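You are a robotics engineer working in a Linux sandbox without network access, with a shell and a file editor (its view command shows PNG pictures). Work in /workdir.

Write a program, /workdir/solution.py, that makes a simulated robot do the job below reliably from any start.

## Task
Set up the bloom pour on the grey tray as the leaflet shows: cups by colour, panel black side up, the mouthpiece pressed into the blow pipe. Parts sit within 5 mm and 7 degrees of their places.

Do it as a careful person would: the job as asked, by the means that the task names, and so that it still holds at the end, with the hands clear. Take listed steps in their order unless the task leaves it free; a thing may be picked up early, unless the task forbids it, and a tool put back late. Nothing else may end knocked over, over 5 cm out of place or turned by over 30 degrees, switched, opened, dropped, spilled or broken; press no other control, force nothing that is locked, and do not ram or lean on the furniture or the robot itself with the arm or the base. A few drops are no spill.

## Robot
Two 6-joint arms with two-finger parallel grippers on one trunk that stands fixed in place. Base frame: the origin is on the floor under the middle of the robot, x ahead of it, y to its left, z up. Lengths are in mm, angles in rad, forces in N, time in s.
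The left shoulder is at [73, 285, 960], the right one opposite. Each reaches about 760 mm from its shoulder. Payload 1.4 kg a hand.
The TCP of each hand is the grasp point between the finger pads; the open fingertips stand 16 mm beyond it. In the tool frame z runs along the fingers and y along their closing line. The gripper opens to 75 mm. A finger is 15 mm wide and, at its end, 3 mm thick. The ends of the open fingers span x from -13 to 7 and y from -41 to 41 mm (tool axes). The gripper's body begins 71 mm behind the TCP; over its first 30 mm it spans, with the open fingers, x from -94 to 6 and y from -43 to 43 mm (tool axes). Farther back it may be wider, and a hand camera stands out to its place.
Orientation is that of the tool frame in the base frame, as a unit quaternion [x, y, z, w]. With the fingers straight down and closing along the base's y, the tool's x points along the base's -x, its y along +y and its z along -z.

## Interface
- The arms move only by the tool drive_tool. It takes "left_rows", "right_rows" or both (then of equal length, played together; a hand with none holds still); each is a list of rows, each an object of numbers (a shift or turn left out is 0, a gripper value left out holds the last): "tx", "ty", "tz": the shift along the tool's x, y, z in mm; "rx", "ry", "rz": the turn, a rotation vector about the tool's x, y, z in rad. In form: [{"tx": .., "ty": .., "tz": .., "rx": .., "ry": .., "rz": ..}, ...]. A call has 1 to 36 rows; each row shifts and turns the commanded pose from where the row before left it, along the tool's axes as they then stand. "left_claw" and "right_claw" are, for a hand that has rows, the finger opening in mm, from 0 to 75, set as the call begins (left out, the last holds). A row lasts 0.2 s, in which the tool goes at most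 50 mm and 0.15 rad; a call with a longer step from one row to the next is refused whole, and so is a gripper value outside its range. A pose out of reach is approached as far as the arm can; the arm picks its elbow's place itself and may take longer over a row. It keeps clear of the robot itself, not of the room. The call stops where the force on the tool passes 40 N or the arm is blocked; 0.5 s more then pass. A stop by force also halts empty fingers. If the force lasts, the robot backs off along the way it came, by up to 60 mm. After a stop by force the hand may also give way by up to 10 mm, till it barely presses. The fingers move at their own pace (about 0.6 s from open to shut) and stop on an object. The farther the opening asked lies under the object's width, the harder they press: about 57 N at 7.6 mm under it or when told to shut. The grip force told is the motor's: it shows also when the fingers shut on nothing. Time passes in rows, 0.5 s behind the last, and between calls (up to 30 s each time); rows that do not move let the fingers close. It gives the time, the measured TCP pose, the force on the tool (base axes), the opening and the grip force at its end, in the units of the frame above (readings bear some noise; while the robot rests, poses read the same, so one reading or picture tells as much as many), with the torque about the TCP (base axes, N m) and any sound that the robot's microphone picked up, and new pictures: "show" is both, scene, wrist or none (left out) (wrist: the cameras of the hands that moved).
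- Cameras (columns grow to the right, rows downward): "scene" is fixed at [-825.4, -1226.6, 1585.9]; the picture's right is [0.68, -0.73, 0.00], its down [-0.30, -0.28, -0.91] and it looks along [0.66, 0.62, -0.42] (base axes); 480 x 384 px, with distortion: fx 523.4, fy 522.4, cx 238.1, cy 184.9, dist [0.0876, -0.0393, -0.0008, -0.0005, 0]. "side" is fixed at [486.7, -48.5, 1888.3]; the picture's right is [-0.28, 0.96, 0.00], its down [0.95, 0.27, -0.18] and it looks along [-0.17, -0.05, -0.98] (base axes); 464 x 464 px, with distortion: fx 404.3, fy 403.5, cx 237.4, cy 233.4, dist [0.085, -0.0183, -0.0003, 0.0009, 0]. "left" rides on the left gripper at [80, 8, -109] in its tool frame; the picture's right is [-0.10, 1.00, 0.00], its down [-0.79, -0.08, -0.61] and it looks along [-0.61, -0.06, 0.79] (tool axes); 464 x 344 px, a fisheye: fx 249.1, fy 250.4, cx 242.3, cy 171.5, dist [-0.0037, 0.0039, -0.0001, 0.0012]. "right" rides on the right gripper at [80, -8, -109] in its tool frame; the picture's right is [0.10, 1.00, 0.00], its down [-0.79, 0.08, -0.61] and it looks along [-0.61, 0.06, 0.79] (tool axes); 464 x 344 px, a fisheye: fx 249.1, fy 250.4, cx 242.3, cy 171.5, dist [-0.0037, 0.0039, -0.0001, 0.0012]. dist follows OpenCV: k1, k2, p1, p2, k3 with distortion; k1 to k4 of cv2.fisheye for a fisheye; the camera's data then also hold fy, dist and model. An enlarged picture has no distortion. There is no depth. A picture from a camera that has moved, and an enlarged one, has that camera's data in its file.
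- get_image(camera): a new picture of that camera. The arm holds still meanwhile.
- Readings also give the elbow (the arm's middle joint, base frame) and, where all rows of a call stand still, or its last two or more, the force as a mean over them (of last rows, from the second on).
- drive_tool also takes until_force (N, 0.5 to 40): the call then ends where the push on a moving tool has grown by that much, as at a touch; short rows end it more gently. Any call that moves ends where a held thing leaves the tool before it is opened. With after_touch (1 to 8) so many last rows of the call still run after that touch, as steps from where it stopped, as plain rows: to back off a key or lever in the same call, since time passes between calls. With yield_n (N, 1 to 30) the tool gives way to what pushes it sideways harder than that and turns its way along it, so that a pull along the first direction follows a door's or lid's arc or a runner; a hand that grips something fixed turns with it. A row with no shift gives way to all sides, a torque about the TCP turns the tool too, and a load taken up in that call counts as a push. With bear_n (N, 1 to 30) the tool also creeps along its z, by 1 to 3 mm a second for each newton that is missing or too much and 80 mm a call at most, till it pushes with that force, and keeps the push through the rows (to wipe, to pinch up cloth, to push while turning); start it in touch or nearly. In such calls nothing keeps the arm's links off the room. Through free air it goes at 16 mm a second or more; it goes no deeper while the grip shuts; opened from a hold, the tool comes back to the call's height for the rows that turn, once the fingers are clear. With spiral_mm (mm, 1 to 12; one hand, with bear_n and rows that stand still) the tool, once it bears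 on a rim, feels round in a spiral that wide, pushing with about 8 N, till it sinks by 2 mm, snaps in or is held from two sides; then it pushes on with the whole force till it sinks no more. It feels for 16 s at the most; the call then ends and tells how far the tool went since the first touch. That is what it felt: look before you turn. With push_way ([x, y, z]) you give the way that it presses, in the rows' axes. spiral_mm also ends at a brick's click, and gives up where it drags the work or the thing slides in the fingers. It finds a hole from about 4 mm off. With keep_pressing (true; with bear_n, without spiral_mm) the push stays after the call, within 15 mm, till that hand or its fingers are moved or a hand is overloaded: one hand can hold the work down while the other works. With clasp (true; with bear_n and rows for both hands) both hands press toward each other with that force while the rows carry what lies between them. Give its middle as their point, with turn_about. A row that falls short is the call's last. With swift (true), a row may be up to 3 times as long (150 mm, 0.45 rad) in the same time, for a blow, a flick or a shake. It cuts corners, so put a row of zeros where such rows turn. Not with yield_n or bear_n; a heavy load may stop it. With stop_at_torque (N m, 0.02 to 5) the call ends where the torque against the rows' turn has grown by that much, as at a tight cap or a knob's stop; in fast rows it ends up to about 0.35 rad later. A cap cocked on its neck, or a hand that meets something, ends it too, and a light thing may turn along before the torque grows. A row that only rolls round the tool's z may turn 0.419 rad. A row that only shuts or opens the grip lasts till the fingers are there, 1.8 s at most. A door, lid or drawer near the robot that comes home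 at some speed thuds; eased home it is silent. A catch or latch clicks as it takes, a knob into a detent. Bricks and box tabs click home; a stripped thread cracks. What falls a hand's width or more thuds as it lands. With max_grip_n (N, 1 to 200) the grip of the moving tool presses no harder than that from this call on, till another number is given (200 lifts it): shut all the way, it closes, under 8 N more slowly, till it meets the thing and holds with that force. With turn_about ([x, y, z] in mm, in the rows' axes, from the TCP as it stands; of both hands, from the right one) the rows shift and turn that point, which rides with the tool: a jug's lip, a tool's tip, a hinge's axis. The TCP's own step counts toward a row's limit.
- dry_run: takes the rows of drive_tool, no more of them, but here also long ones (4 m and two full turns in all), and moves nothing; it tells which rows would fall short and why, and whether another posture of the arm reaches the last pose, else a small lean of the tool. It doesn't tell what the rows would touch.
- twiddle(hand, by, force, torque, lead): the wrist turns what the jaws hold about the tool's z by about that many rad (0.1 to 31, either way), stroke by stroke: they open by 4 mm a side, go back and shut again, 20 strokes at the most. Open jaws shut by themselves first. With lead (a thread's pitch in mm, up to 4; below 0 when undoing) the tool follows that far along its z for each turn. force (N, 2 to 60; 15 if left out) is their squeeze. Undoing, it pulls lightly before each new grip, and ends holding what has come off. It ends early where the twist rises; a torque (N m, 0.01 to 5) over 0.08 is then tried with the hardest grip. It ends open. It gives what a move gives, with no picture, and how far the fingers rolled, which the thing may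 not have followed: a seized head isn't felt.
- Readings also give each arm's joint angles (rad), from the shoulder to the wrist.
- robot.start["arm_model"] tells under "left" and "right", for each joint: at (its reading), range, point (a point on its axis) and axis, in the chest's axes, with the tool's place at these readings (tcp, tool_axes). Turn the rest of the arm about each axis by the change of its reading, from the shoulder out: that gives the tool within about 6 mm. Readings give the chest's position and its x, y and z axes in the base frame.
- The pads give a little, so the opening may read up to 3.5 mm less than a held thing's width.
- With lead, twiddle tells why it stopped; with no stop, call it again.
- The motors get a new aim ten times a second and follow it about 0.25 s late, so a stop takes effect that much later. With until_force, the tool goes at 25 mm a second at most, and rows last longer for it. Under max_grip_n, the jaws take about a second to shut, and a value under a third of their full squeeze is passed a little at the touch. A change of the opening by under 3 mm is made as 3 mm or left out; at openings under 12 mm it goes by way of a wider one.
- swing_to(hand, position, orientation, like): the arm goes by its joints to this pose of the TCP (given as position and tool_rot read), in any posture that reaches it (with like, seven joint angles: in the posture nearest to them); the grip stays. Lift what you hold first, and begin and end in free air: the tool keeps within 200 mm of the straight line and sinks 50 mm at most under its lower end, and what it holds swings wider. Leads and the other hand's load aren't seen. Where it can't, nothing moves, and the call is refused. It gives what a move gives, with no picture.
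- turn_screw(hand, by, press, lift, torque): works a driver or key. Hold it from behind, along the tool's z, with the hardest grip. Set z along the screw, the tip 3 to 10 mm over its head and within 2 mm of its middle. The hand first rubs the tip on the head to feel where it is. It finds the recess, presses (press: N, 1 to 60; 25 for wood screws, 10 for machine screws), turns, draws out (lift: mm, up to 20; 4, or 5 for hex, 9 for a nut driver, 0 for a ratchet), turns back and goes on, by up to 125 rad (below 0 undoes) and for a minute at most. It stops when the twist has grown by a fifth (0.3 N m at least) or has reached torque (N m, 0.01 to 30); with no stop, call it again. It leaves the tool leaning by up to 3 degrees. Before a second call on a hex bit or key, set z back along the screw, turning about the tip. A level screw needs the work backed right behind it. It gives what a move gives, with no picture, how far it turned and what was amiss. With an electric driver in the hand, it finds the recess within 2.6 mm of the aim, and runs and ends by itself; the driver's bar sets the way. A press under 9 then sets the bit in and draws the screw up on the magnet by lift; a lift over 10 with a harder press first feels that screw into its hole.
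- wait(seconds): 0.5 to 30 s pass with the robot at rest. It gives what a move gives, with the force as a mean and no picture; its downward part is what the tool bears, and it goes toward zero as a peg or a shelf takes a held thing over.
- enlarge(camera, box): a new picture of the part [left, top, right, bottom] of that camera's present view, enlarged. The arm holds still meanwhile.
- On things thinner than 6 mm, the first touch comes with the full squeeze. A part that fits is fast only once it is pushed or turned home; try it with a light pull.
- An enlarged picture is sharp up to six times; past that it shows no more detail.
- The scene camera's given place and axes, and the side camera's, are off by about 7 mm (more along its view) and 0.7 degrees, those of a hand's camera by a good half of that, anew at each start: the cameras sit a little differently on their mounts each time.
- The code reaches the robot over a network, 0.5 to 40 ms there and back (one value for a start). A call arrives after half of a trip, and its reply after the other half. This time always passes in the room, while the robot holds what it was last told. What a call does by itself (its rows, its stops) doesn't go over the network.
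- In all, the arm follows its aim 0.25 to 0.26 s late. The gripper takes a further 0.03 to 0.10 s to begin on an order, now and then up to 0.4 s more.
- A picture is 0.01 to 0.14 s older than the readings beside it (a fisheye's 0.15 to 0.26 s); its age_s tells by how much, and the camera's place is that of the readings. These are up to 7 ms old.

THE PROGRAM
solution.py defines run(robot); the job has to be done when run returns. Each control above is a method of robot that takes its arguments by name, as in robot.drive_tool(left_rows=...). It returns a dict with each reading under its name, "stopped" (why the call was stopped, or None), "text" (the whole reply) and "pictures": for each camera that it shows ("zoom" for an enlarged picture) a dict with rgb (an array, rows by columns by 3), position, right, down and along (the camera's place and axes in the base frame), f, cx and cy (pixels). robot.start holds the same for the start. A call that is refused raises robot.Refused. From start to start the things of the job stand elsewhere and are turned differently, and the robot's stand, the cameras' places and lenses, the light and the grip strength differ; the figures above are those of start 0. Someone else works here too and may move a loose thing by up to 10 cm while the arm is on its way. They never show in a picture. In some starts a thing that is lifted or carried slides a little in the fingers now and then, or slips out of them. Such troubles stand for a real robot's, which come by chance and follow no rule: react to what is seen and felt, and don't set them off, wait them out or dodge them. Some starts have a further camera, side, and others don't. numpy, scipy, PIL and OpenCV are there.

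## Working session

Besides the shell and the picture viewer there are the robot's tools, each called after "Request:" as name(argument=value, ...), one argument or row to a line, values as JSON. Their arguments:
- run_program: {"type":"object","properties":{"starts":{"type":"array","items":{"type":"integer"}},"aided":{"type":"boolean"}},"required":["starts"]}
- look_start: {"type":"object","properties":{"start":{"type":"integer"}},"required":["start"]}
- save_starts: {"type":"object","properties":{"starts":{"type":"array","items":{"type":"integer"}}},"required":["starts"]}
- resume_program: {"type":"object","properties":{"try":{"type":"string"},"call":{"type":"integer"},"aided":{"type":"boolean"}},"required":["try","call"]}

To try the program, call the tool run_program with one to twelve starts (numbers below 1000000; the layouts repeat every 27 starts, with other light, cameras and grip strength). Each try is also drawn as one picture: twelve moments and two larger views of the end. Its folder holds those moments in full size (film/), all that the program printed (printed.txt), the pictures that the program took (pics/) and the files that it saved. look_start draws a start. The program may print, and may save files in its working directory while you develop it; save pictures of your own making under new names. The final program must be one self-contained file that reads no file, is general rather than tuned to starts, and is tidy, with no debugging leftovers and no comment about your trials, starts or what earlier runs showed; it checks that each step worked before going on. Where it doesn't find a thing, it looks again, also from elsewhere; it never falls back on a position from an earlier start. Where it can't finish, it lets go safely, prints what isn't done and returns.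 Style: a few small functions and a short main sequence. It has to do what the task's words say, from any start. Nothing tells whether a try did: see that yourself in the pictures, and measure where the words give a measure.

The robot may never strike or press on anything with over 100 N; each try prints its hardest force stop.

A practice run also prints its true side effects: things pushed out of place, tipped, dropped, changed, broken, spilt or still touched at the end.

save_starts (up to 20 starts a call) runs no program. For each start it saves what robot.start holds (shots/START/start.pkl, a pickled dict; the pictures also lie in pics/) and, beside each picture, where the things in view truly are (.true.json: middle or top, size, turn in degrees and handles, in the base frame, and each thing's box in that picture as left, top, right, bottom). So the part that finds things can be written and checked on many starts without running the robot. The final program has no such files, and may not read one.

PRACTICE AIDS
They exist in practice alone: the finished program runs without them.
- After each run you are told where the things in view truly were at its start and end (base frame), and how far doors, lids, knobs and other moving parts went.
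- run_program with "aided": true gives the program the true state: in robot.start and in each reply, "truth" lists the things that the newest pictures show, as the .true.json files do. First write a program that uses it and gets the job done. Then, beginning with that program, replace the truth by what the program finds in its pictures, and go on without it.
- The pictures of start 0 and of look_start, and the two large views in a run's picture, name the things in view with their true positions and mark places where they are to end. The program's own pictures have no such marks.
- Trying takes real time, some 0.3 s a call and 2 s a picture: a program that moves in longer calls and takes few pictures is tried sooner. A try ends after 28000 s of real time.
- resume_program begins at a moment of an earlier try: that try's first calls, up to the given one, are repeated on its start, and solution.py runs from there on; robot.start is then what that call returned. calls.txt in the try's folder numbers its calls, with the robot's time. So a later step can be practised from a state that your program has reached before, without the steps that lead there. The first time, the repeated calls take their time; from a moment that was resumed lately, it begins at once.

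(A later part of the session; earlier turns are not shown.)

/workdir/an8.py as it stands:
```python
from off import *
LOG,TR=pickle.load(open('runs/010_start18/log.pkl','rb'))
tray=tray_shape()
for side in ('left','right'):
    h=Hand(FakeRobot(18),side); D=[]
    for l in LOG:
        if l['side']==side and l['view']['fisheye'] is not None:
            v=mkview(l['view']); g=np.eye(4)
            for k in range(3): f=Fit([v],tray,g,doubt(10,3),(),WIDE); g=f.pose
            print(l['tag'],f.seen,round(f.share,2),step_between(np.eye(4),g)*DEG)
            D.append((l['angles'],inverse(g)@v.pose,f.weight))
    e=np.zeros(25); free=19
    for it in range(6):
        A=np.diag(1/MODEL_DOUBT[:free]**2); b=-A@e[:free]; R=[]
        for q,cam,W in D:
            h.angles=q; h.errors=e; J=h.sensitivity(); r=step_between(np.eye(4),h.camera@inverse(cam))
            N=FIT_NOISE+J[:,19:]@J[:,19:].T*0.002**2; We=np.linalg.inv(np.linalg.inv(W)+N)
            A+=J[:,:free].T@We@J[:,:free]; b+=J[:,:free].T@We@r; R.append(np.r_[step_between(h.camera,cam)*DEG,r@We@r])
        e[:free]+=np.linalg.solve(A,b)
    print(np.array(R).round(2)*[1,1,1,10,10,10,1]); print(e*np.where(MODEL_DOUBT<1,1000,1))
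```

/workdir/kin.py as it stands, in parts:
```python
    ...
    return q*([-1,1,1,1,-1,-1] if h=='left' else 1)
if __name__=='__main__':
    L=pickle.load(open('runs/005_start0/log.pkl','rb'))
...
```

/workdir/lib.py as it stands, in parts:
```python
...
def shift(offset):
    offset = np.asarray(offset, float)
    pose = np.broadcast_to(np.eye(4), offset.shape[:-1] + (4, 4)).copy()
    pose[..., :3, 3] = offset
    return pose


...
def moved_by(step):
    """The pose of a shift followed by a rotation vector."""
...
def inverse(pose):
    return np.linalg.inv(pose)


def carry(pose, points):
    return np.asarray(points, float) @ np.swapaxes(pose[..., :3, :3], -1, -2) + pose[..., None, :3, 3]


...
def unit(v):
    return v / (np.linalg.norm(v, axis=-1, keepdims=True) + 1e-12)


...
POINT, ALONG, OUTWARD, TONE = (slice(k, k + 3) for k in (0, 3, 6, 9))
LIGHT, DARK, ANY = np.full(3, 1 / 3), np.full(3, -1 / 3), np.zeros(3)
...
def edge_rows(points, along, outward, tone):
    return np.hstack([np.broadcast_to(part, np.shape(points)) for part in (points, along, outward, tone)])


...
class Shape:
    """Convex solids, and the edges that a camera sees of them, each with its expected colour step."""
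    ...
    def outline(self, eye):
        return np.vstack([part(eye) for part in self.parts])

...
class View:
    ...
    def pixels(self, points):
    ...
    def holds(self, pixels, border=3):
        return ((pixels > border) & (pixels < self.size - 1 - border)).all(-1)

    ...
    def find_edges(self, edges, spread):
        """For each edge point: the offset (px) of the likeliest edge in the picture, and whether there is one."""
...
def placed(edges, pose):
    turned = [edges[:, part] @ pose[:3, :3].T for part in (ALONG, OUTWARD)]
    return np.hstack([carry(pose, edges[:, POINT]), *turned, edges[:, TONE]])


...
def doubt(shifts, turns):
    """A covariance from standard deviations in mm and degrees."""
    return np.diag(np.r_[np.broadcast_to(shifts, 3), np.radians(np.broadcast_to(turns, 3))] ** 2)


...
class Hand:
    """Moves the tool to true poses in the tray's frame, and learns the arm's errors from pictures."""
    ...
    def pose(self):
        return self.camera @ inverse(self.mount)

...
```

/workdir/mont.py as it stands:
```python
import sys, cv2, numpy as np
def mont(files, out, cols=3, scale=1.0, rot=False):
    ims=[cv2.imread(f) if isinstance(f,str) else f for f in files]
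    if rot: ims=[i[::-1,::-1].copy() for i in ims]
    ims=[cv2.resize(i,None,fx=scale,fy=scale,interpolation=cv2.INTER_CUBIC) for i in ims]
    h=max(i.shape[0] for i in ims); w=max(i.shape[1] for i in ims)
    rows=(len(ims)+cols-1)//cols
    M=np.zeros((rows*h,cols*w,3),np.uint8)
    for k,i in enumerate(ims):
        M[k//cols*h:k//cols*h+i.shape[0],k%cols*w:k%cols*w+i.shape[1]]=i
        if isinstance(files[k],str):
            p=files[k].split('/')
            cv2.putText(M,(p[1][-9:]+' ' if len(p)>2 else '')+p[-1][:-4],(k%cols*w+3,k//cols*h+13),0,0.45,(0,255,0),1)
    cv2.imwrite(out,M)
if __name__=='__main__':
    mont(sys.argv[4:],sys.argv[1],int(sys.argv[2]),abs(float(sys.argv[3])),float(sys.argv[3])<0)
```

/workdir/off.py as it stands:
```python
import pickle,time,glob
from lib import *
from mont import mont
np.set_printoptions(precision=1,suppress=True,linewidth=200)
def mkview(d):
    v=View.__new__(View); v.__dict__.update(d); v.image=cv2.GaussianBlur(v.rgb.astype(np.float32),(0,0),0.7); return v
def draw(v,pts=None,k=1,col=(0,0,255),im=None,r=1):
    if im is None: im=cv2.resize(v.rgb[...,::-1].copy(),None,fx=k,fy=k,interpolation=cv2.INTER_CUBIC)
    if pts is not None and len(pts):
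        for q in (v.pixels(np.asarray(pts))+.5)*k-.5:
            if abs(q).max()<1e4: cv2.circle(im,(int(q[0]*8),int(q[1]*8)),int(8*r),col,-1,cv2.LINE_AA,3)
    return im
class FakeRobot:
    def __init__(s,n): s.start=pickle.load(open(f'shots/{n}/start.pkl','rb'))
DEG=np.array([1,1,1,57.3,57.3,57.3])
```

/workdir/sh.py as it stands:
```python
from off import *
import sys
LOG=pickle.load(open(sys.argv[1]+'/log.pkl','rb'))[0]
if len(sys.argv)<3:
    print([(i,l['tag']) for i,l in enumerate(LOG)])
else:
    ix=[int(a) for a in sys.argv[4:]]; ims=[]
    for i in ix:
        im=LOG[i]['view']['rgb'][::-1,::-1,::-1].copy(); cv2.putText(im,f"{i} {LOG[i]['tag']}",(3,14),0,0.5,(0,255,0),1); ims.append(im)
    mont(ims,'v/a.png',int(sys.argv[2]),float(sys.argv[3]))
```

```bash
cd /workdir && sed -i 's/010_start18/011_start18/; s/if l\[.side.\]==side and/if l["tag"]!="low" and l["side"]==side and/' an8.py && python an8.py | grep -v '^[a-z]' && python - <<'E'
import pickle,numpy as np
np.set_printoptions(precision=1,suppress=True,linewidth=200)
LOG,EXP=pickle.load(open('/workdir/runs/011_start18/log.pkl','rb'))
for m,q0,q,a,aim,d in EXP: print(m,'want',(q-q0)*1000,'err',(a-q)*1000,'lead',(aim-a)*1000,'mm',d)
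E
python sh.py runs/011_start18
```

```text
[[-0.7 -1.   0.4 -1.9  2.1 -1.2  2.4]
 [-1.4  1.1  0.8 -0.6 -2.6  2.7  7.3]
 [-0.3  0.3  0.3  1.3  2.   2.3  2.4]
 [ 0.   0.1 -0.2  0.5  0.1 -1.6  0.7]
 [-0.8  0.1  0.   2.4  1.8  0.5  1.4]
 [ 0.9 -0.7  0.4 -0.5  0.1 -0.6  1.2]
 [ 1.5  0.3  0.5 -2.1 -1.1 -0.7  3.2]
 [-1.2  3.7  0.2  7.7  0.3  2.5  3.2]]
[  6.1  18.8 -13.5 -24.2  11.3 -21.   34.   76.4  -3.4   9.3 -17.4  -3.9  -0.6   1.   -0.8   4.6  -0.6   2.1   0.8   0.    0.    0.    0.    0.    0. ]
[[ 0.5  0.1  0.1 -0.1 -1.3  0.1  0.4]
 [ 0.6  0.8  0.6 -1.4  2.5 -2.4  4.7]
 [-0.4 -1.2  0.8 -0.2 -1.1 -1.   2. ]
 [ 0.1 -0.3 -0.4 -0.2 -0.3  0.1  0.2]
 [-0.3  0.3 -0.2  1.  -0.3  1.   0.3]
 [ 0.2 -0.1 -0.1 -1.5 -0.5  0.6  0.7]
 [-0.9  0.8  0.1  0.1 -0.9 -0.3  1.9]
 [-0.2  0.1  1.2  3.5  0.4  2.8  1.4]
 [-0.9  0.4 -0.4  2.9  0.9  0.9  1.1]]
[  7.3  20.5   4.9   7.3  23.9  -5.4  47.2  70.6   0.4  -5.1 -18.    2.1   2.3  -1.3   2.1   0.4  -0.3   2.8   1.7   0.    0.    0.    0.    0.    0. ]
direct want [  3.1  -1.3 -11.5   1.8   4.2   3. ] err [ -3.1   1.3 -10.5  -1.8  -3.2   0. ] lead [11.6  4.7 -5.5  1.2 17.2 13. ] mm [3.7 1.4 2.4]
direct want [  7.5 -11.   25.6  -3.6   4.7   4.2] err [-2.5  9.  -5.6  3.6 -2.7  4.8] lead [ 11.  -31.   21.6 -14.6  16.7   8.2] mm [ 0.2 -0.4 -2.4]
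direct want [-0.7 -5.5  0.5 -2.   1.7 -7.9] err [ 0.7  5.5 -0.5  2.  -1.7  1.3] lead [  4.9 -27.5  16.5 -13.   15.7 -14.3] mm [-1.2 -0.1 -2.3]
direct want [-4.9 -3.2 -4.8  1.   0.2 -5.3] err [ 2.9  3.2  1.8 -1.  -0.2 -3.7] lead [-11.4 -25.2 -17.8  -4.4  14.2  -9.3] mm [-1.3  0.5 -1.8]
direct want [ -1.   -6.6  12.8 -10.2   0.9   5.5] err [ 1.   3.6 -3.8  5.2 -0.9 -1.9] lead [ -9.5 -25.6  19.8 -16.2  14.9  14.9] mm [-0.6  0.2 -0.7]
direct want [ -3.6   4.3 -11.    1.7   0.   -0.5] err [ 3.6 -4.3  9.  -3.7 -0.   1.5] lead [-12.1  13.  -25.    1.1  14.    9.5] mm [-2.3  0.5 -0.5]
direct want [-1.3 -5.8  5.2 -0.4  0.8  0.6] err [ 1.3  5.8 -5.2  0.4 -0.8 -0.6] lead [ -9.8 -27.8  21.2  -2.6  14.8  13.6] mm [ 0.4  1.1 -1.1]
direct want [  3.4  -0.4 -12.7  12.    2.3   5.1] err [ -2.4   0.4 -11.3  11.   -2.3   0.9] lead [ 10.9 -22.4  -4.7   0.   16.3  12.1] mm [1.4 0.2 2.5]
direct want [ -3.9 -22.3  58.2 -36.    0.2  -6.9] err [ 0.9  4.3  2.8  4.   1.8 -0.7] lead [ -9.4 -26.3  13.2 -15.   12.2 -12.3] mm [-2.1 -1.3 -2.7]
direct want [  1.6  15.3 -38.9  12.5  -0.9   3.1] err [-1.6  0.7 -7.1  3.5  0.9  0.5] lead [ 5.  21.3 -8.9  7.5  4.  12.3] mm [1.8 0.2 1.5]
direct want [ -9.8  11.3  -7.5  -0.8  -4.7 -11.3] err [-0.2 -1.3  2.5  0.8  2.7 -0.3] lead [ -8.3  23.3 -18.5   0.1 -16.7 -12.7] mm [-0.5 -0.9 -0.2]
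direct want [  7.2   4.  -16.1  10.1  -0.4   6.9] err [-3.2  0.   0.1  2.9  0.4  2.7] lead [ 11.7  22.  -16.1   8.1 -14.4  10.3] mm [ 0.1 -1.5 -0.1]
direct want [  0.5 -21.8  40.6 -21.8  -1.3  -5.2] err [-0.5  9.8 -5.6  8.8 -0.7 -3.4] lead [  9.  -31.8  21.6 -19.8 -13.3  -9.6] mm [-1.1 -1.  -3. ]
direct want [  0.7  -1.9  -0.2 -11.    0.8   3.6] err [-0.7  1.9  0.2  9.  -0.8 -2. ] lead [  9.2 -23.9  15.8 -20.   -6.2  15. ] mm [-2.  -1.5 -1.2]
back want [ 2.2 -3.8 -2.1 -5.1  1.3  3.4] err [ 1.8 -5.2  4.1 -0.9 -4.3 -1.4] lead [  6.7  27.2 -20.1  11.9  18.3  14.4] mm [-1.2  0.9  1.1]
back want [  1.7  11.  -10.4   1.3   5.4   4.7] err [-0.7 -6.  12.4 -8.3 -2.4 -0.7] lead [  9.2  28.  -28.4  19.3  16.4  13.7] mm [-1.3 -0.8 -0.5]
back want [  2.7   9.4 -25.3  17.9   3.1   2.6] err [ 1.3 -7.4 13.3 -9.9  0.9  0.4] lead [  7.2  29.4 -29.3  20.9  13.1  12.6] mm [-1.3 -0.3 -0.1]
back want [ 1.7  1.2  4.1 -1.4  0.1  2.4] err [-1.7  0.8 -1.1  0.4 -5.1  1.6] lead [ 10.2  21.2 -14.9  10.6  19.1  11.4] mm [ 0.1  0.3 -0. ]
back want [ -9.7  -2.   -8.9  10.8   1.3 -12.3] err [ 2.7  3.  -5.1  3.2 -0.3  1.3] lead [  5.8  19.  -10.9   7.8  14.3  11.7] mm [-0.2  1.4 -0. ]
back want [ -1.1  -4.9  19.  -15.1   0.9   0.2] err [-2.9 -5.1  7.  -5.9 -5.9 -0.2] lead [ 11.4  27.1 -23.   16.9  19.9  13.2] mm [-0.2 -0.4  0.5]
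back want [  8.7  13.2 -15.    5.7   7.8   5.7] err [ 0.3  0.8  3.  -4.7 -2.8 -0.7] lead [  8.2  21.2 -19.   15.7  16.8  13.7] mm [-0.3  0.4 -0.9]
back want [ 2.3 -9.5  7.1  3.4  3.6  3.1] err [-2.3  0.5  4.9 -6.4 -8.6 -1.1] lead [ 10.8  21.5 -20.9  17.4  22.6  14.1] mm [-0.4  0.1 -1.3]
back want [  1.2  13.2 -17.6   5.4   8.3   0.1] err [ 0.8 -1.2 -1.4 -0.4 -1.3 -0.1] lead [  7.7  23.2 -14.6  11.4  15.3  13.1] mm [0.3 0.9 0.9]
back want [ 0.9 -1.4 -6.1 10.4  1.8  1.7] err [ 0.1 -1.6 -0.9 -1.4 -4.8  2.3] lead [  8.4  23.6 -15.1  12.4  18.8  10.7] mm [0.2 1.3 1. ]
back want [ 0.7 -8.1 12.4 -0.4  5.1 -1.6] err [ 3.3 -0.9 -1.4  0.4 -0.1  1.6] lead [  5.2  22.9 -14.6  10.6  14.1  11.4] mm [-0.4  1.6  0.7]
back want [-11.8  12.5  -2.7  -7.8  -2.7  -9.5] err [ 1.8  3.5 -1.3 -3.2 -4.3  0.5] lead [  6.7  18.5 -14.7  14.2  18.3  12.5] mm [-0.2  1.7 -1. ]
back want [  0.2 -17.1   4.4  13.7   5.    1.3] err [  2.8   6.1 -13.4   6.3  -3.    0.7] lead [ 5.7 15.9 -2.6  4.7 17.  12.3] mm [1.  2.7 0.8]
back want [ -8.1  -2.2  24.1 -21.    1.2  -5.7] err [ 3.1 -4.8  5.9 -7.  -3.2  1.7] lead [  5.4  26.8 -21.9  18.   17.2  11.3] mm [-0.8  1.8  0.7]
descend want [  4.2  15.4 -28.7  19.2   5.6   5.2] err [-1.2 -1.4  3.7  2.8 -2.6  3.8] lead [  9.7  23.4  12.3 -13.8  16.6   9.2] mm [-1.5 -0.9 -0.5]
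descend want [ 2.4 -8.2  2.8  0.4  3.  -2.6] err [ 1.6 -1.8  3.2 -0.4 -1.  -1. ] lead [ -7.9  23.8  12.8 -10.6  15.  -12. ] mm [-1.1  0.2 -0.1]
descend want [-4.4  8.1 -8.7 -0.4  0.1 -1.7] err [1.4 1.9 6.7 2.4 1.9 3.3] lead [ -9.9  20.1   9.3 -13.4  12.1   9.7] mm [-2.9 -1.3 -2.7]
descend want [  4.6   1.5   6.2 -18.7   0.1   2.4] err [-0.6  4.5  5.8 -1.3 -0.1  1.6] lead [ 9.1 17.5 10.2 -9.7 11.4 -3.8] mm [-1.8 -1.5 -3.4]
descend want [ -3.7 -10.3  -3.2   4.5  -1.4  -5.7] err [-0.3  1.3  0.2  4.5  1.4 -1.9] lead [ -6.4  20.7  15.8 -15.5 -15.3   5.1] mm [-0.9 -1.1 -0.8]
descend want [-3.7 -8.5 -8.  10.4 -2.7 -1.9] err [ 1.7 -5.5  4.   1.6 -1.3  0.5] lead [-10.2  27.5  12.  -12.6 -12.7  12.5] mm [-1.4  0.3  1.2]
descend want [ 4.6  6.5 -8.9  2.4  3.4  5.5] err [-1.6  2.5 -5.1  6.6 -1.4 -0.1] lead [ 10.1  19.5  21.1 -17.6  15.4 -12.9] mm [ 0.1 -0.5  0.1]
descend want [ -5.6   3.7  18.6 -26.4  -1.   -6.7] err [ 1.6  4.3 -6.6 10.4  1.  -0.7] lead [-10.1  17.7  22.6 -21.4  -4.2  13.7] mm [-0.9  0.  -0.4]
descend want [ -2.    3.8 -14.1   2.3  -1.1   0.3] err [ 0.  -3.8  4.1  1.7 -0.9  1.7] lead [ -8.5  25.8  11.9 -12.7 -13.1  -7.7] mm [-1.3 -0.5  0.4]
descend want [  3.6 -10.9   7.1   1.8   2.1   1.7] err [ 2.4  0.9 -4.1 12.2 -0.1  1.3] lead [  6.1  21.1  20.1 -23.2  14.1  11.7] mm [-2.   0.1  0.2]
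descend want [ -1.3   4.3   9.  -22.3   0.5  -0.2] err [-0.7  0.7 -5.   6.3 -0.5  0.2] lead [  7.1  21.3  21.  -17.3  14.5   0.8] mm [ 0.2 -0.1  0.8]
descend want [-4.6 -6.5  2.7  1.7 -1.3 -5.2] err [ 3.6 -0.5 -4.7  7.3  1.3 -1.4] lead [-12.1  22.5  20.7 -18.3 -10.9   0. ] mm [-0.8  1.1  1.2]
descend want [ -7.9  15.2   7.5 -24.7  -2.7  -2.7] err [-0.1 -1.2  3.5  8.7 -4.3 -2.7] lead [ -7.9  23.2  12.5 -19.7  -9.7  15.7] mm [-3.  -1.2 -0.7]
descend want [ 18.2   5.9 -24.7   7.7  10.3  19.7] err [ 2.8 -0.9 -0.3 10.3 -1.3  1.7] lead [-11.3  22.9  16.3 -21.3  15.3 -14.7] mm [-2.7  0.1  0.1]
[(0, 'cal'), (1, 'cal'), (2, 'cal'), (3, 'cal'), (4, 'low'), (5, 'yellow'), (6, 'purple'), (7, 'pot'), (8, 'low'), (9, 'pipe'), (10, 'mouth'), (11, 'bottle'), (12, 'pot'), (13, 'plat'), (14, 'fing'), (15, 'finger'), (16, 'finger'), (17, 'finger'), (18, 'left'), (19, 'wall'), (20, 'cal'), (21, 'cal'), (22, 'cal'), (23, 'cal'), (24, 'plat'), (25, 'fing'), (26, 'finger'), (27, 'finger'), (28, 'finger'), (29, 'cups'), (30, 'pipe'), (31, 'mouth'), (32, 'stick'), (33, 'pot'), (34, 'post'), (35, 'pipe'), (36, 'mouth'), (37, 'post'), (38, 'pipe'), (39, 'mouth'), (40, 'bottle')]
```

```bash
cd /workdir && cat > pr.py <<'E'
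from off import *
LOG=pickle.load(open('runs/011_start18/log.pkl','rb'))[0]
def side(i,c,r,z0,z1,k):
    v=mkview(LOG[i]['view']); c=np.array([*c,0.]); d=v.pose[:3,3]-c; d[2]=0; u=np.cross(Z,unit(d))
    a,z=np.meshgrid(np.arange(-r,r,1/k),np.arange(z1,z0,-1/k))
    px=v.pixels(c+a[...,None]*u+z[...,None]*Z).astype(np.float32)
    im=cv2.remap(v.rgb[...,::-1].copy(),px,None,cv2.INTER_CUBIC)
    for zz in range(int(np.ceil(z0/10))*10,z1,10):
        y=int((z1-zz)*k); cv2.putText(im,str(zz),(0,y+4),0,0.4,(0,255,255),1)
        for aa in range(-int(r//10)*10,r,10): cv2.drawMarker(im,(int((aa+r)*k),y),(0,0,255),0,5,1)
    print(i,'eye',v.pose[:3,3],np.linalg.norm(d))
    return im
if __name__=='__main__':
    ims=[side(5,(-131,-216),32,-10,70,10),side(7,(45,-297),55,-20,80,8),side(9,(35,-392),20,-5,155,5),side(10,(110,-397),20,-5,155,5),side(11,(-50,-385),20,-10,90,8)]
    cv2.imwrite('v/a.png',np.hstack([ims[0],ims[1]])); cv2.imwrite('v/b.png',np.hstack(ims[2:]))
E
python pr.py
```

```text
5 eye [-79.1  38.3  77.3] 259.5678345250498
7 eye [-79.1  38.3  77.3] 357.53798840789466
9 eye [-39.3 -68.6 176.5] 331.8358981813097
10 eye [-39.3 -68.6 176.5] 360.76485691382356
11 eye [-39.3 -68.6 176.5] 316.57903082580714
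```

View /workdir/v/a.png

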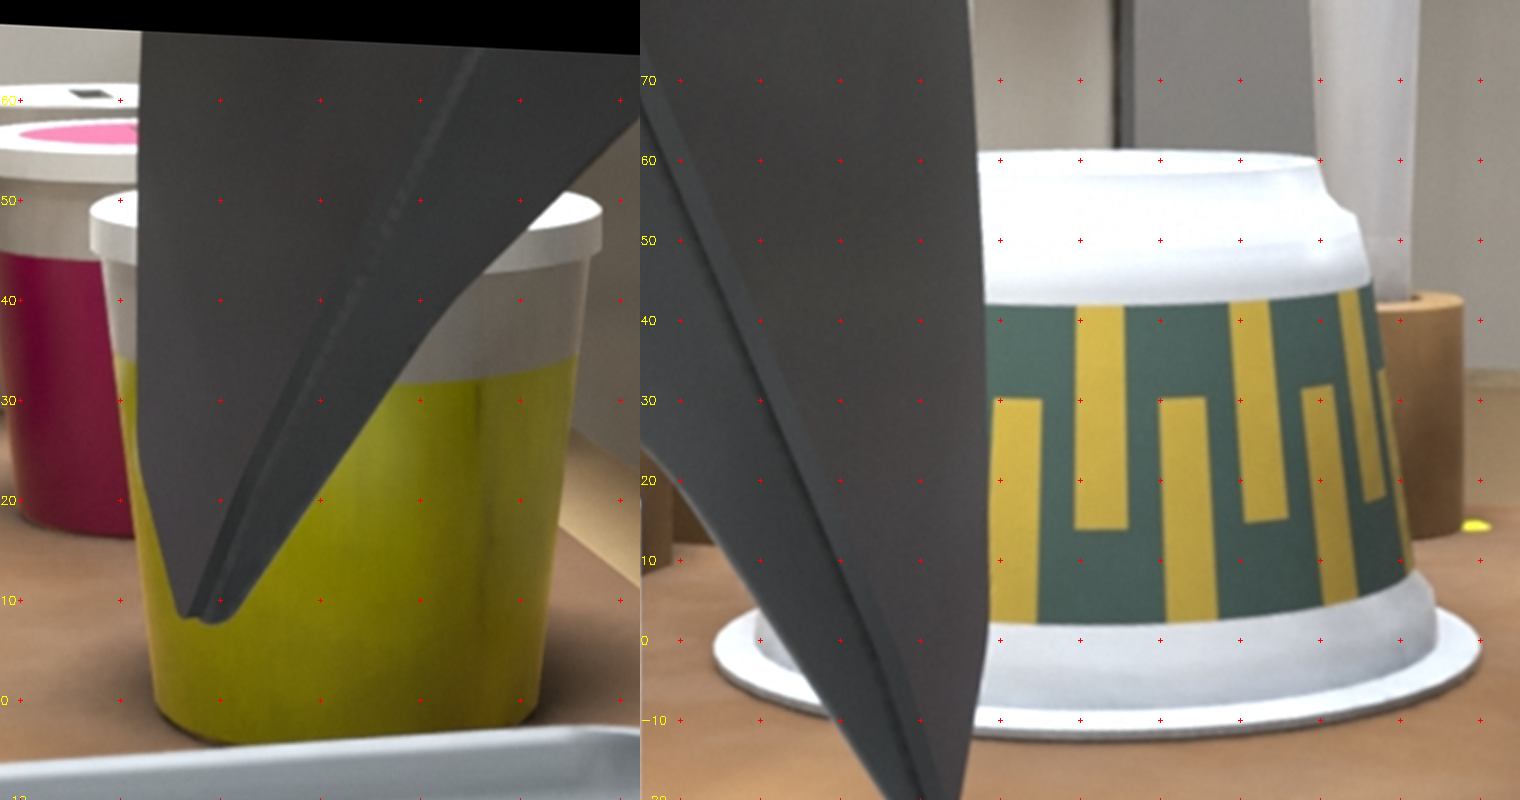

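View /workdir/v/b.png

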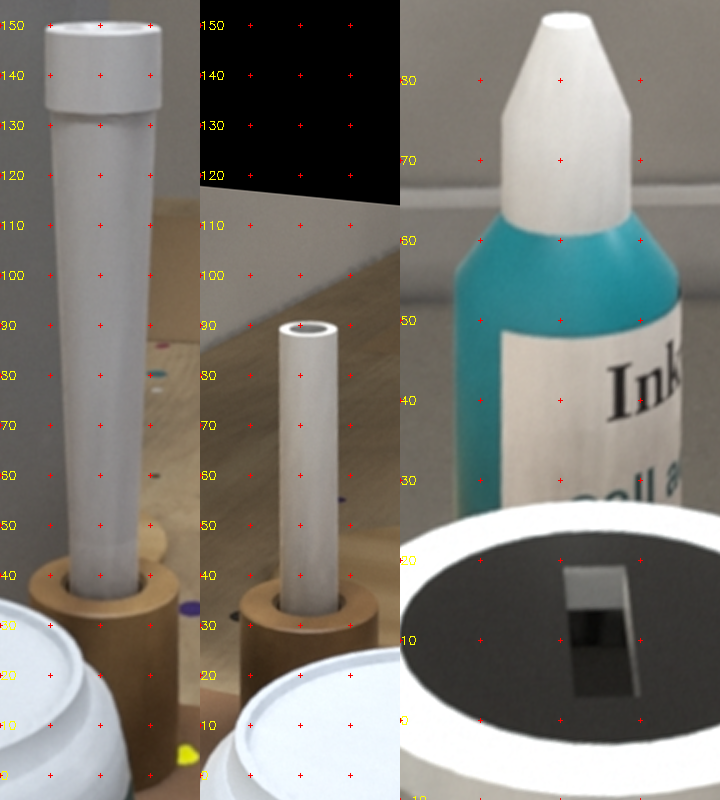

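```bash
cd /workdir && cat > fg.py <<'E'
from off import *
LOG=pickle.load(open('runs/011_start18/log.pkl','rb'))[0]
ims=[]
for i in (15,16,17,26,27,28):
    l=LOG[i]; v=mkview(l['view']); v.pose=l['mount']; g=l['gap']/2
    v.rgb=(255*(v.rgb/255.)**0.6).astype(np.uint8)
    pts=[(x,s*y,z) for s in (-1,1) for x,y,z in [(7,g,16),(-8,g,16),(7,g+3,16),(7,g,0),(7,g,-20),(7,g,-40)]]
    ims.append(draw(v,pts,r=1.5)); print(l['gap'],v.focal,v.middle)
mont(ims,'v/a.png',3,1.1)
E
python fg.py
```

```text
75.0 [647.9 647.9] [228.1 154.7]
40.0 [647.9 647.9] [228.1 154.7]
10.0 [647.9 647.9] [228.1 154.7]
75.0 [644.1 644.1] [235.8 158. ]
40.0 [644.1 644.1] [235.8 158. ]
10.0 [644.1 644.1] [235.8 158. ]
```

View /workdir/v/a.png

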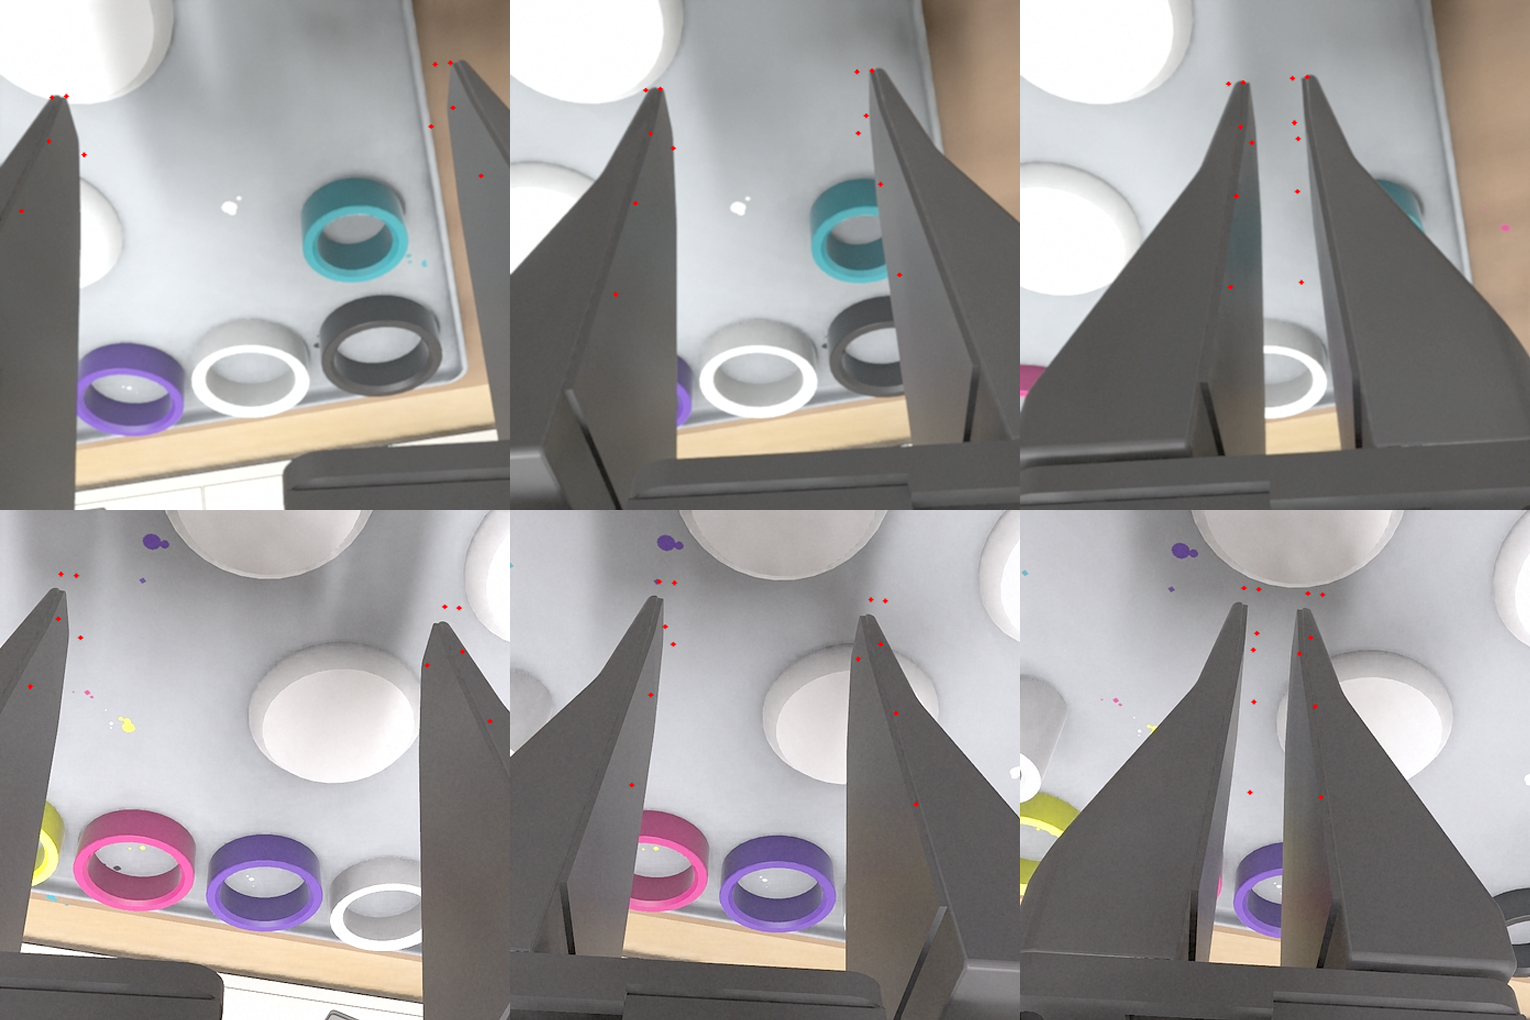

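```bash
cd /workdir && cat > fg2.py <<'E'
from off import *
from scipy.optimize import least_squares
np.set_printoptions(precision=2,suppress=True,linewidth=200)
LOG=pickle.load(open('runs/011_start18/log.pkl','rb'))[0]
def hit(v,px,axis,val):
    d=v.pose[:3,:3]@np.r_[(np.array(px)-v.middle)/v.focal,1]; return v.pose[:3,3]+d*(val-v.pose[axis,3])/d[axis]
l=LOG[28]; v=mkview(l['view']); v.pose=shift((2.5,1.8,2))@l['mount']
for p in [(1234,604),(1247,604),(1197,683),(1038,868),(1298,609),(1308,609),(1352,694),(1487,893),(1513,960)]:
    print(p,hit(v,((p[0]-1020)/1.1,(p[1]-510)/1.1),0,7))
l=LOG[26]; v=mkview(l['view']); v.pose=shift((2.5,1.8,2))@l['mount']
for p,s in [((65,591),-1),((69,620),-1),((22,950),-1),((436,624),1),((423,657),1),((424,1019),1)]:
    print(p,hit(v,((p[0])/1.1,(p[1]-510)/1.1),1,37.5*s))
E
python fg2.py
```

```text
(1234, 604) [ 7.   -7.86 15.5 ]
(1247, 604) [ 7.   -5.26 15.92]
(1197, 683) [  7.   -12.88 -11.11]
(1038, 868) [  7.   -29.11 -50.98]
(1298, 609) [ 7.    5.09 15.63]
(1308, 609) [ 7.    7.14 15.95]
(1352, 694) [  7.    13.93 -10.87]
(1487, 893) [  7.   28.4 -50.7]
(1513, 960) [  7.    29.34 -60.13]
(65, 591) [  7.03 -37.5   15.67]
(69, 620) [ -0.69 -37.5   17.03]
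(22, 950) [-38.21 -37.5  -35.  ]
(436, 624) [ 7.12 37.5  14.74]
(423, 657) [-2.55 37.5  16.62]
(424, 1019) [-45.65  37.5  -40.28]
```

```bash
cd /workdir && cat > fg3.py <<'E'
from off import *
np.set_printoptions(precision=2,suppress=True,linewidth=200)
LOG=pickle.load(open('runs/011_start18/log.pkl','rb'))[0]
def fingers(p,gap):
    u0,u1,z1,u2,xc,xd,zt,go=p; S=Shape()
    def ln(a,b,o,n):
        a,b=np.array(a,float),np.array(b,float); e=edge_rows(a+np.linspace(.08,.92,n)[:,None]*(b-a),unit(b-a),np.array(o,float),DARK); S.parts.append(lambda eye:e)
    for s in (-1,1):
        def P(x,u,z): return (x,s*(gap/2+go+u),z)
        ln(P(7,u0,16),P(7,u1,z1),(0,s,0),12); ln(P(7,u1,z1),P(7,u2,-50),(0,s,0),16)
        ln(P(xc,0,16),P(xd,0,-40),(-1,0,0),24)
        if gap>30: ln(P(7,0,16),P(xc,0,16),(0,0,1),6)
        ln(P(7,0,zt),P(7,2,zt),(0,0,1),3)
    return S
G=[]
for ix in ((15,16,17),(26,27,28)):
    g=[]
    for i in ix: v=mkview(LOG[i]['view']); v.pose=LOG[i]['mount']; g.append((v,LOG[i]['gap']))
    G.append(g)
for n in list(range(20))+list(range(27,47)):
    r=FakeRobot(n)
    for side in ('left','right'):
        h=Hand(r,side); v=h.lens; v.pose=h.nominal_mount; G.append([(v,75.)])
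p=np.array([2.4,8.4,-11,23.5,-2,-44,16,0.]); PR=doubt(3,0.3)
def about(g): return shift(g[0][0].pose[:3,3])
st=np.zeros((len(G),6))
def pose(g,s): return about(g)@moved_by(s)@inverse(about(g))
for it,sp in enumerate((4,4,3,2,1.5,1,.7,.5,.5,.5,.5)):
    A=np.diag(1/np.array([1,1,3,3,3,5,.01,.5])**2); b=np.zeros(8); K=[]; res=[]
    for k,g in enumerate(G):
        Js,Jp,r,w=[],[],[],[]
        for v,gap in g:
            e=fingers(p,gap).outline(None); T=pose(g,st[k]); pts=carry(T,e[:,POINT]); ok=v.holds(v.pixels(pts))
            width=max(1,sp*v.focal[0]/130); off,found,ac=v.find_edges(placed(e,T),width); u=v.pixels(pts)
            Js.append(((v.pixels(carry(pose(g,st[k]+1e-4*np.eye(6)),e[:,POINT]))-u)*ac).sum(-1).T/1e-4)
            Jp.append(np.stack([((v.pixels(carry(T,fingers(p+1e-4*d,gap).outline(None)[:,POINT]))-u)*ac).sum(-1)/1e-4 for d in np.eye(8)],1))
            r.append(off); w.append(ok*found/(1+(off/(.7*width))**2)**2/(1+1.5*width**2))
        Js,Jp,r,w=map(np.concatenate,(Js,Jp,r,w)); res.append(np.sqrt((w*r*r).sum()/w.sum()))
        Hs=Js.T@(Js*w[:,None])+np.linalg.inv(PR); Hsp=Js.T@(Jp*w[:,None]); gs=Js.T@(w*r)-np.linalg.inv(PR)@st[k]
        K.append((Hs,Hsp,gs)); A+=Jp.T@(Jp*w[:,None])-Hsp.T@np.linalg.solve(Hs,Hsp); b+=Jp.T@(w*r)-Hsp.T@np.linalg.solve(Hs,gs)
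    dp=np.linalg.solve(A,b)*(it>1); p=p+dp
    for k,(Hs,Hsp,gs) in enumerate(K): st[k]+=np.linalg.solve(Hs,gs-Hsp@dp)
    print(p,np.array(res[:2]),np.median(res))
T=np.array([pose(g,s)[:3,3] for g,s in zip(G,st)])
print(st[:2]*DEG,T[:2]); print('tcp shift mean',T[2:].mean(0),np.median(T[2:],0),T[2:].std(0),(st[2:]*DEG).mean(0),(st[2:]*DEG).std(0)); print(T[2+36:2+38])
ims=[draw(v,carry(pose(g,s),fingers(p,gap).outline(None)[:,POINT]),r=1) for g,s in zip(G[:2],st) for v,gap in g]
mont(ims,'v/a.png',3,0.9)
E
python fg3.py
```

```text
[  2.4   8.4 -11.   23.5  -2.  -44.   16.    0. ] [6.01 8.28] 3.139043187715477
[  2.4   8.4 -11.   23.5  -2.  -44.   16.    0. ] [4.84 4.59] 2.0083923839784994
[  2.63   7.92 -11.39  23.77  -5.16 -44.25  16.     0.13] [3.81 2.23] 1.1552493994314206
[  2.61   7.61 -11.24  23.72  -6.36 -44.43  16.     0.28] [2.48 1.37] 0.7109173200215779
[  2.58   7.47 -11.11  23.66  -6.85 -44.59  16.     0.35] [1.23 1.08] 0.48665520059041356
[  2.56   7.43 -11.08  23.64  -7.04 -44.66  16.     0.37] [0.87 0.85] 0.37475409784814767
[  2.56   7.4  -11.04  23.64  -7.1  -44.7   16.     0.36] [0.69 0.72] 0.30588210732638693
[  2.55   7.4  -11.05  23.64  -7.1  -44.72  16.     0.34] [0.58 0.62] 0.25826728701660717
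[  2.56   7.39 -11.03  23.64  -7.09 -44.72  16.     0.33] [0.55 0.59] 0.25177826809293324
[  2.56   7.4  -11.02  23.65  -7.07 -44.72  16.     0.33] [0.55 0.58] 0.2500320092829811
[  2.57   7.4  -11.01  23.65  -7.05 -44.72  15.99   0.32] [0.55 0.58] 0.2483831293076082
[[ 3.01  2.16 -4.38  0.14 -0.05  0.07]
 [-2.99 -2.32 -1.07 -0.2   0.04  0.09]] [[ 2.92  1.81 -4.48]
 [-2.92 -2.06 -1.04]]
tcp shift mean [ 0.04  0.14 -0.33] [-0.35  0.42 -0.26] [3.05 2.4  2.93] [ 0.06  0.19 -0.31  0.04 -0.01 -0.02] [3.   2.28 2.9  0.11 0.07 0.09]
[[ 3.26  1.5  -4.5 ]
 [-2.69 -2.37 -0.86]]
```

```bash
cd /workdir && cat > ob.py <<'E'
from off import *
LOG=pickle.load(open('runs/011_start18/log.pkl','rb'))[0]; L0=pickle.load(open('runs/010_start18/log.pkl','rb'))[0]
def boxpts(lo,hi,st=8):
    P=[]
    for ax in range(3):
        o=[a for a in range(3) if a!=ax]
        for a in (lo,hi):
            for b in (lo,hi):
                for t in np.arange(lo[ax],hi[ax],st): p=np.zeros(3); p[ax]=t; p[o[0]]=a[o[0]]; p[o[1]]=b[o[1]]; P.append(p)
    return np.array(P)
B=[(boxpts((-400,-400,90),(-210,400,180)),(0,0,255)),(boxpts((35,-475,-100),(75,-435,500)),(0,255,0)),(boxpts((-120,265,0),(-30,345,55),5),(255,0,0)),(boxpts((-300,450,0),(400,451,400)),(255,255,0))]
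ims=[]
for l in [LOG[13],LOG[24],L0[31],LOG[19],LOG[34],LOG[37]]:
    v=mkview(l['view']); v.rgb=(255*(v.rgb/255.)**0.7).astype(np.uint8); im=None
    for pts,c in B:
        pts=pts[((pts-v.pose[:3,3])@v.pose[:3,2])>0]; im=draw(v,pts,1.6,c,im,1)
    ims.append(im); print(v.pose[:3,3])
mont(ims,'v/a.png',2,1)
E
python ob.py
```

```text
[ 52.7 115.6 252.8]
[ 51.2 -47.5 214.5]
[ 68.7 -67.5  87.5]
[-49.3 158.3 291. ]
[ -24.9 -293.5  308. ]
[-142.3 -305.4  284.2]
```

View /workdir/v/a.png

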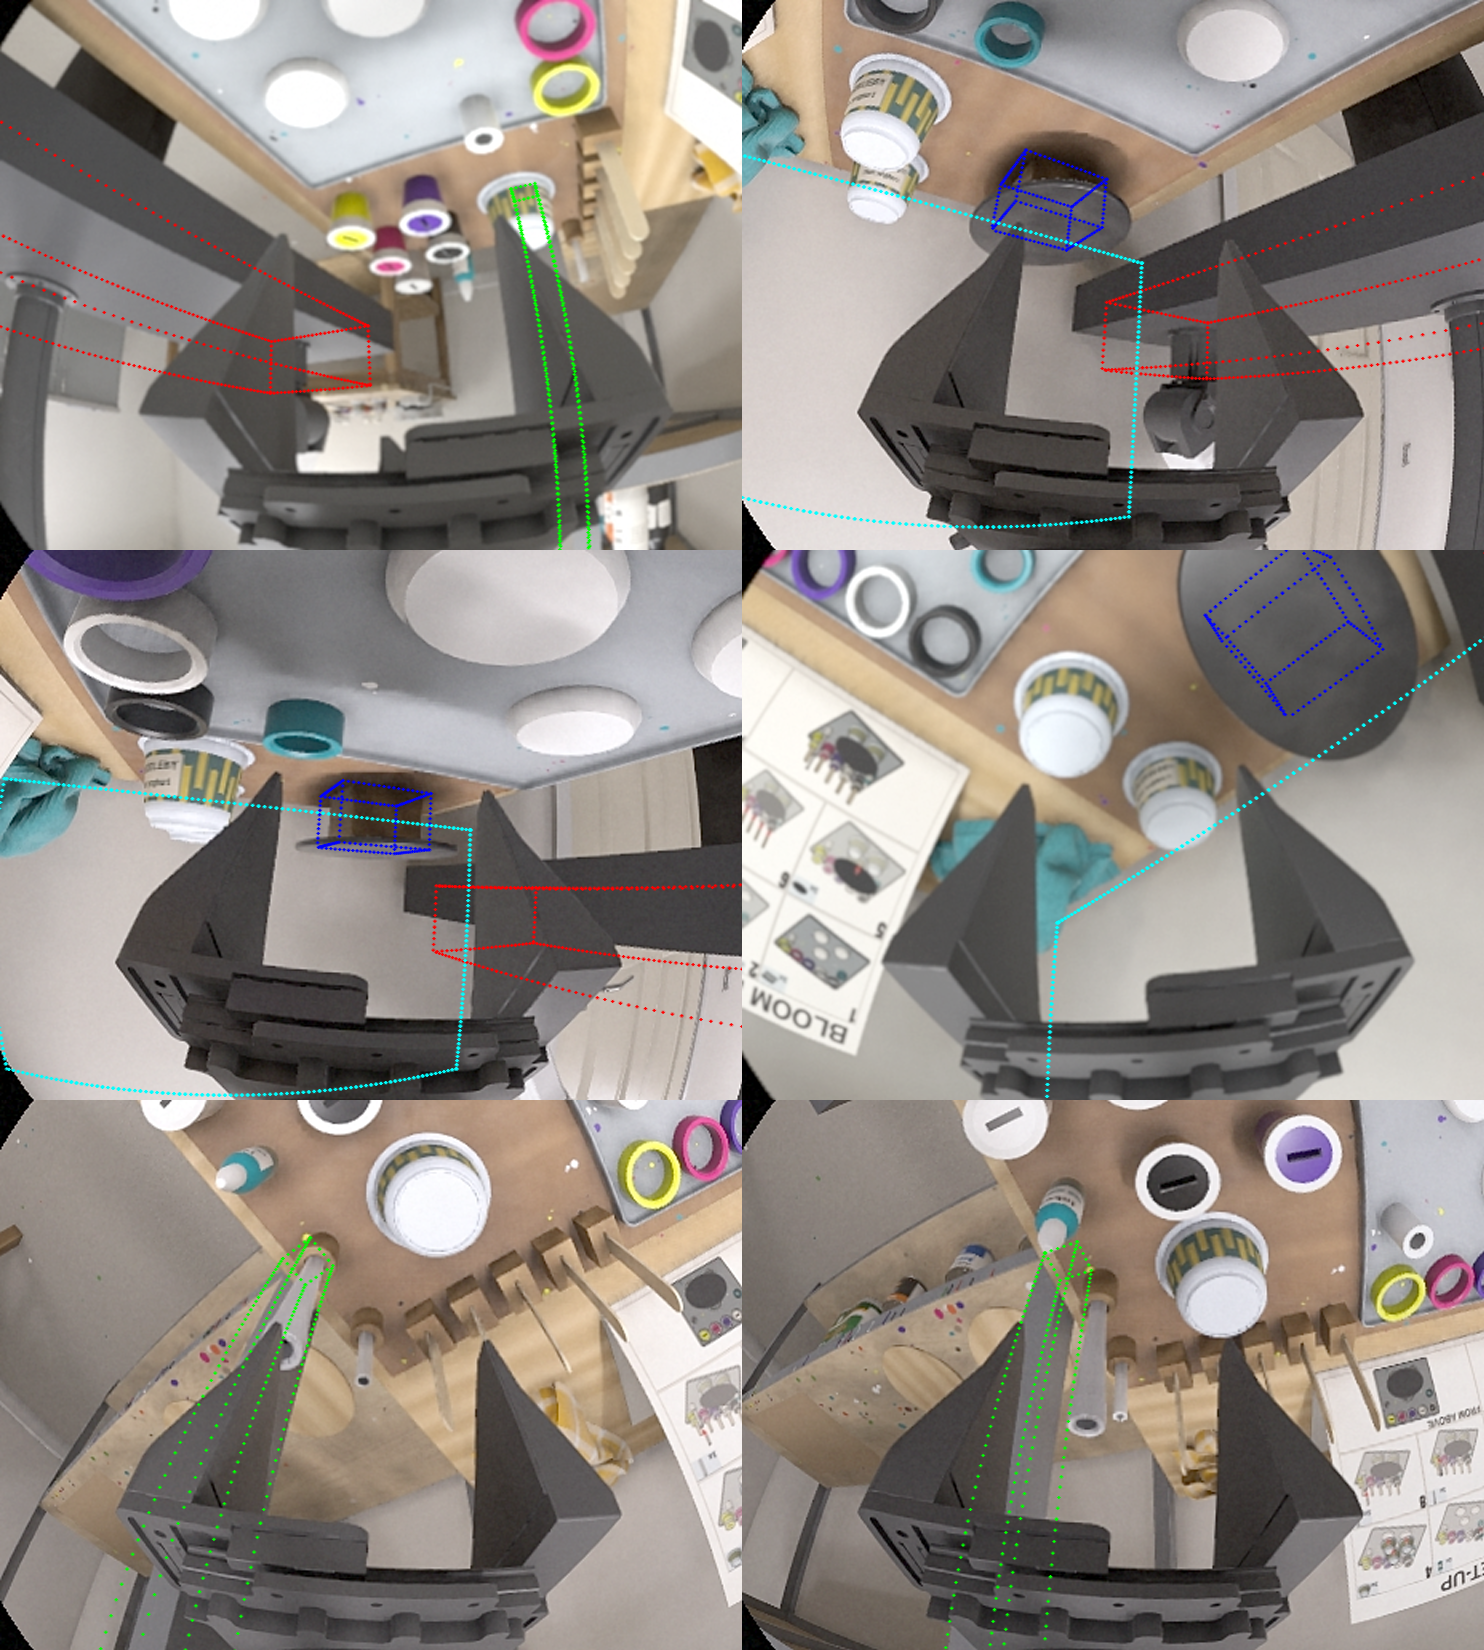

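```bash
cd /workdir && cat > ob2.py <<'E'
from off import *
from scipy.optimize import least_squares
LOG=pickle.load(open('runs/011_start18/log.pkl','rb'))[0]; L0=pickle.load(open('runs/010_start18/log.pkl','rb'))[0]
obs=[(LOG[24],(1076-742,288),1,0),(LOG[24],(1072-742,330),1,1),(L0[31],(406,868-550),1,0),(L0[31],(404,911-550),1,1),(LOG[13],(391,311),-1,0),(LOG[13],(392,348),-1,1)]
def r(p): return np.concatenate([mkview(l['view']).pixels(np.array([p[0],s*p[1]+2,p[2+t]]))-np.array(u)/1.6 for l,u,s,t in obs])
f=least_squares(r,[-200,400,70,150]); print(f.x,f.x+[342,0,729,729],f.fun)
ims=[]
for l in [LOG[9],LOG[13],LOG[29],LOG[34],LOG[37],L0[45],LOG[35],LOG[38]]:
    v=mkview(l['view']); e=v.pose[:3,3]
    # project onto the vertical plane y=-440 ; x across, z down
    x,z=np.meshgrid(np.arange(-20,140,.5),np.arange(250,-100,-1.))
    px=v.pixels(np.stack([x,0*x-440,z],-1)).astype(np.float32)
    im=cv2.remap(v.rgb[...,::-1].copy(),px,None,cv2.INTER_CUBIC)
    for xx in range(-20,140,20): cv2.putText(im,str(xx),((xx+20)*2-8,12),0,.35,(0,255,255),1); im[16::12,(xx+20)*2]=(0,0,255)
    cv2.putText(im,str(e.round(0)),(3,340),0,.45,(0,255,0),1)
    ims.append(im)
mont(ims,'v/a.png',4,1.2)
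E
python ob2.py
```

```text
[-180.5  430.    68.2  127.3] [161.5 430.  797.2 856.3] [ 0.5 -1.1  0.7 -0.9  0.3  0.2  0.4 -0.2  0.6  1.   1.3  1.3]
```

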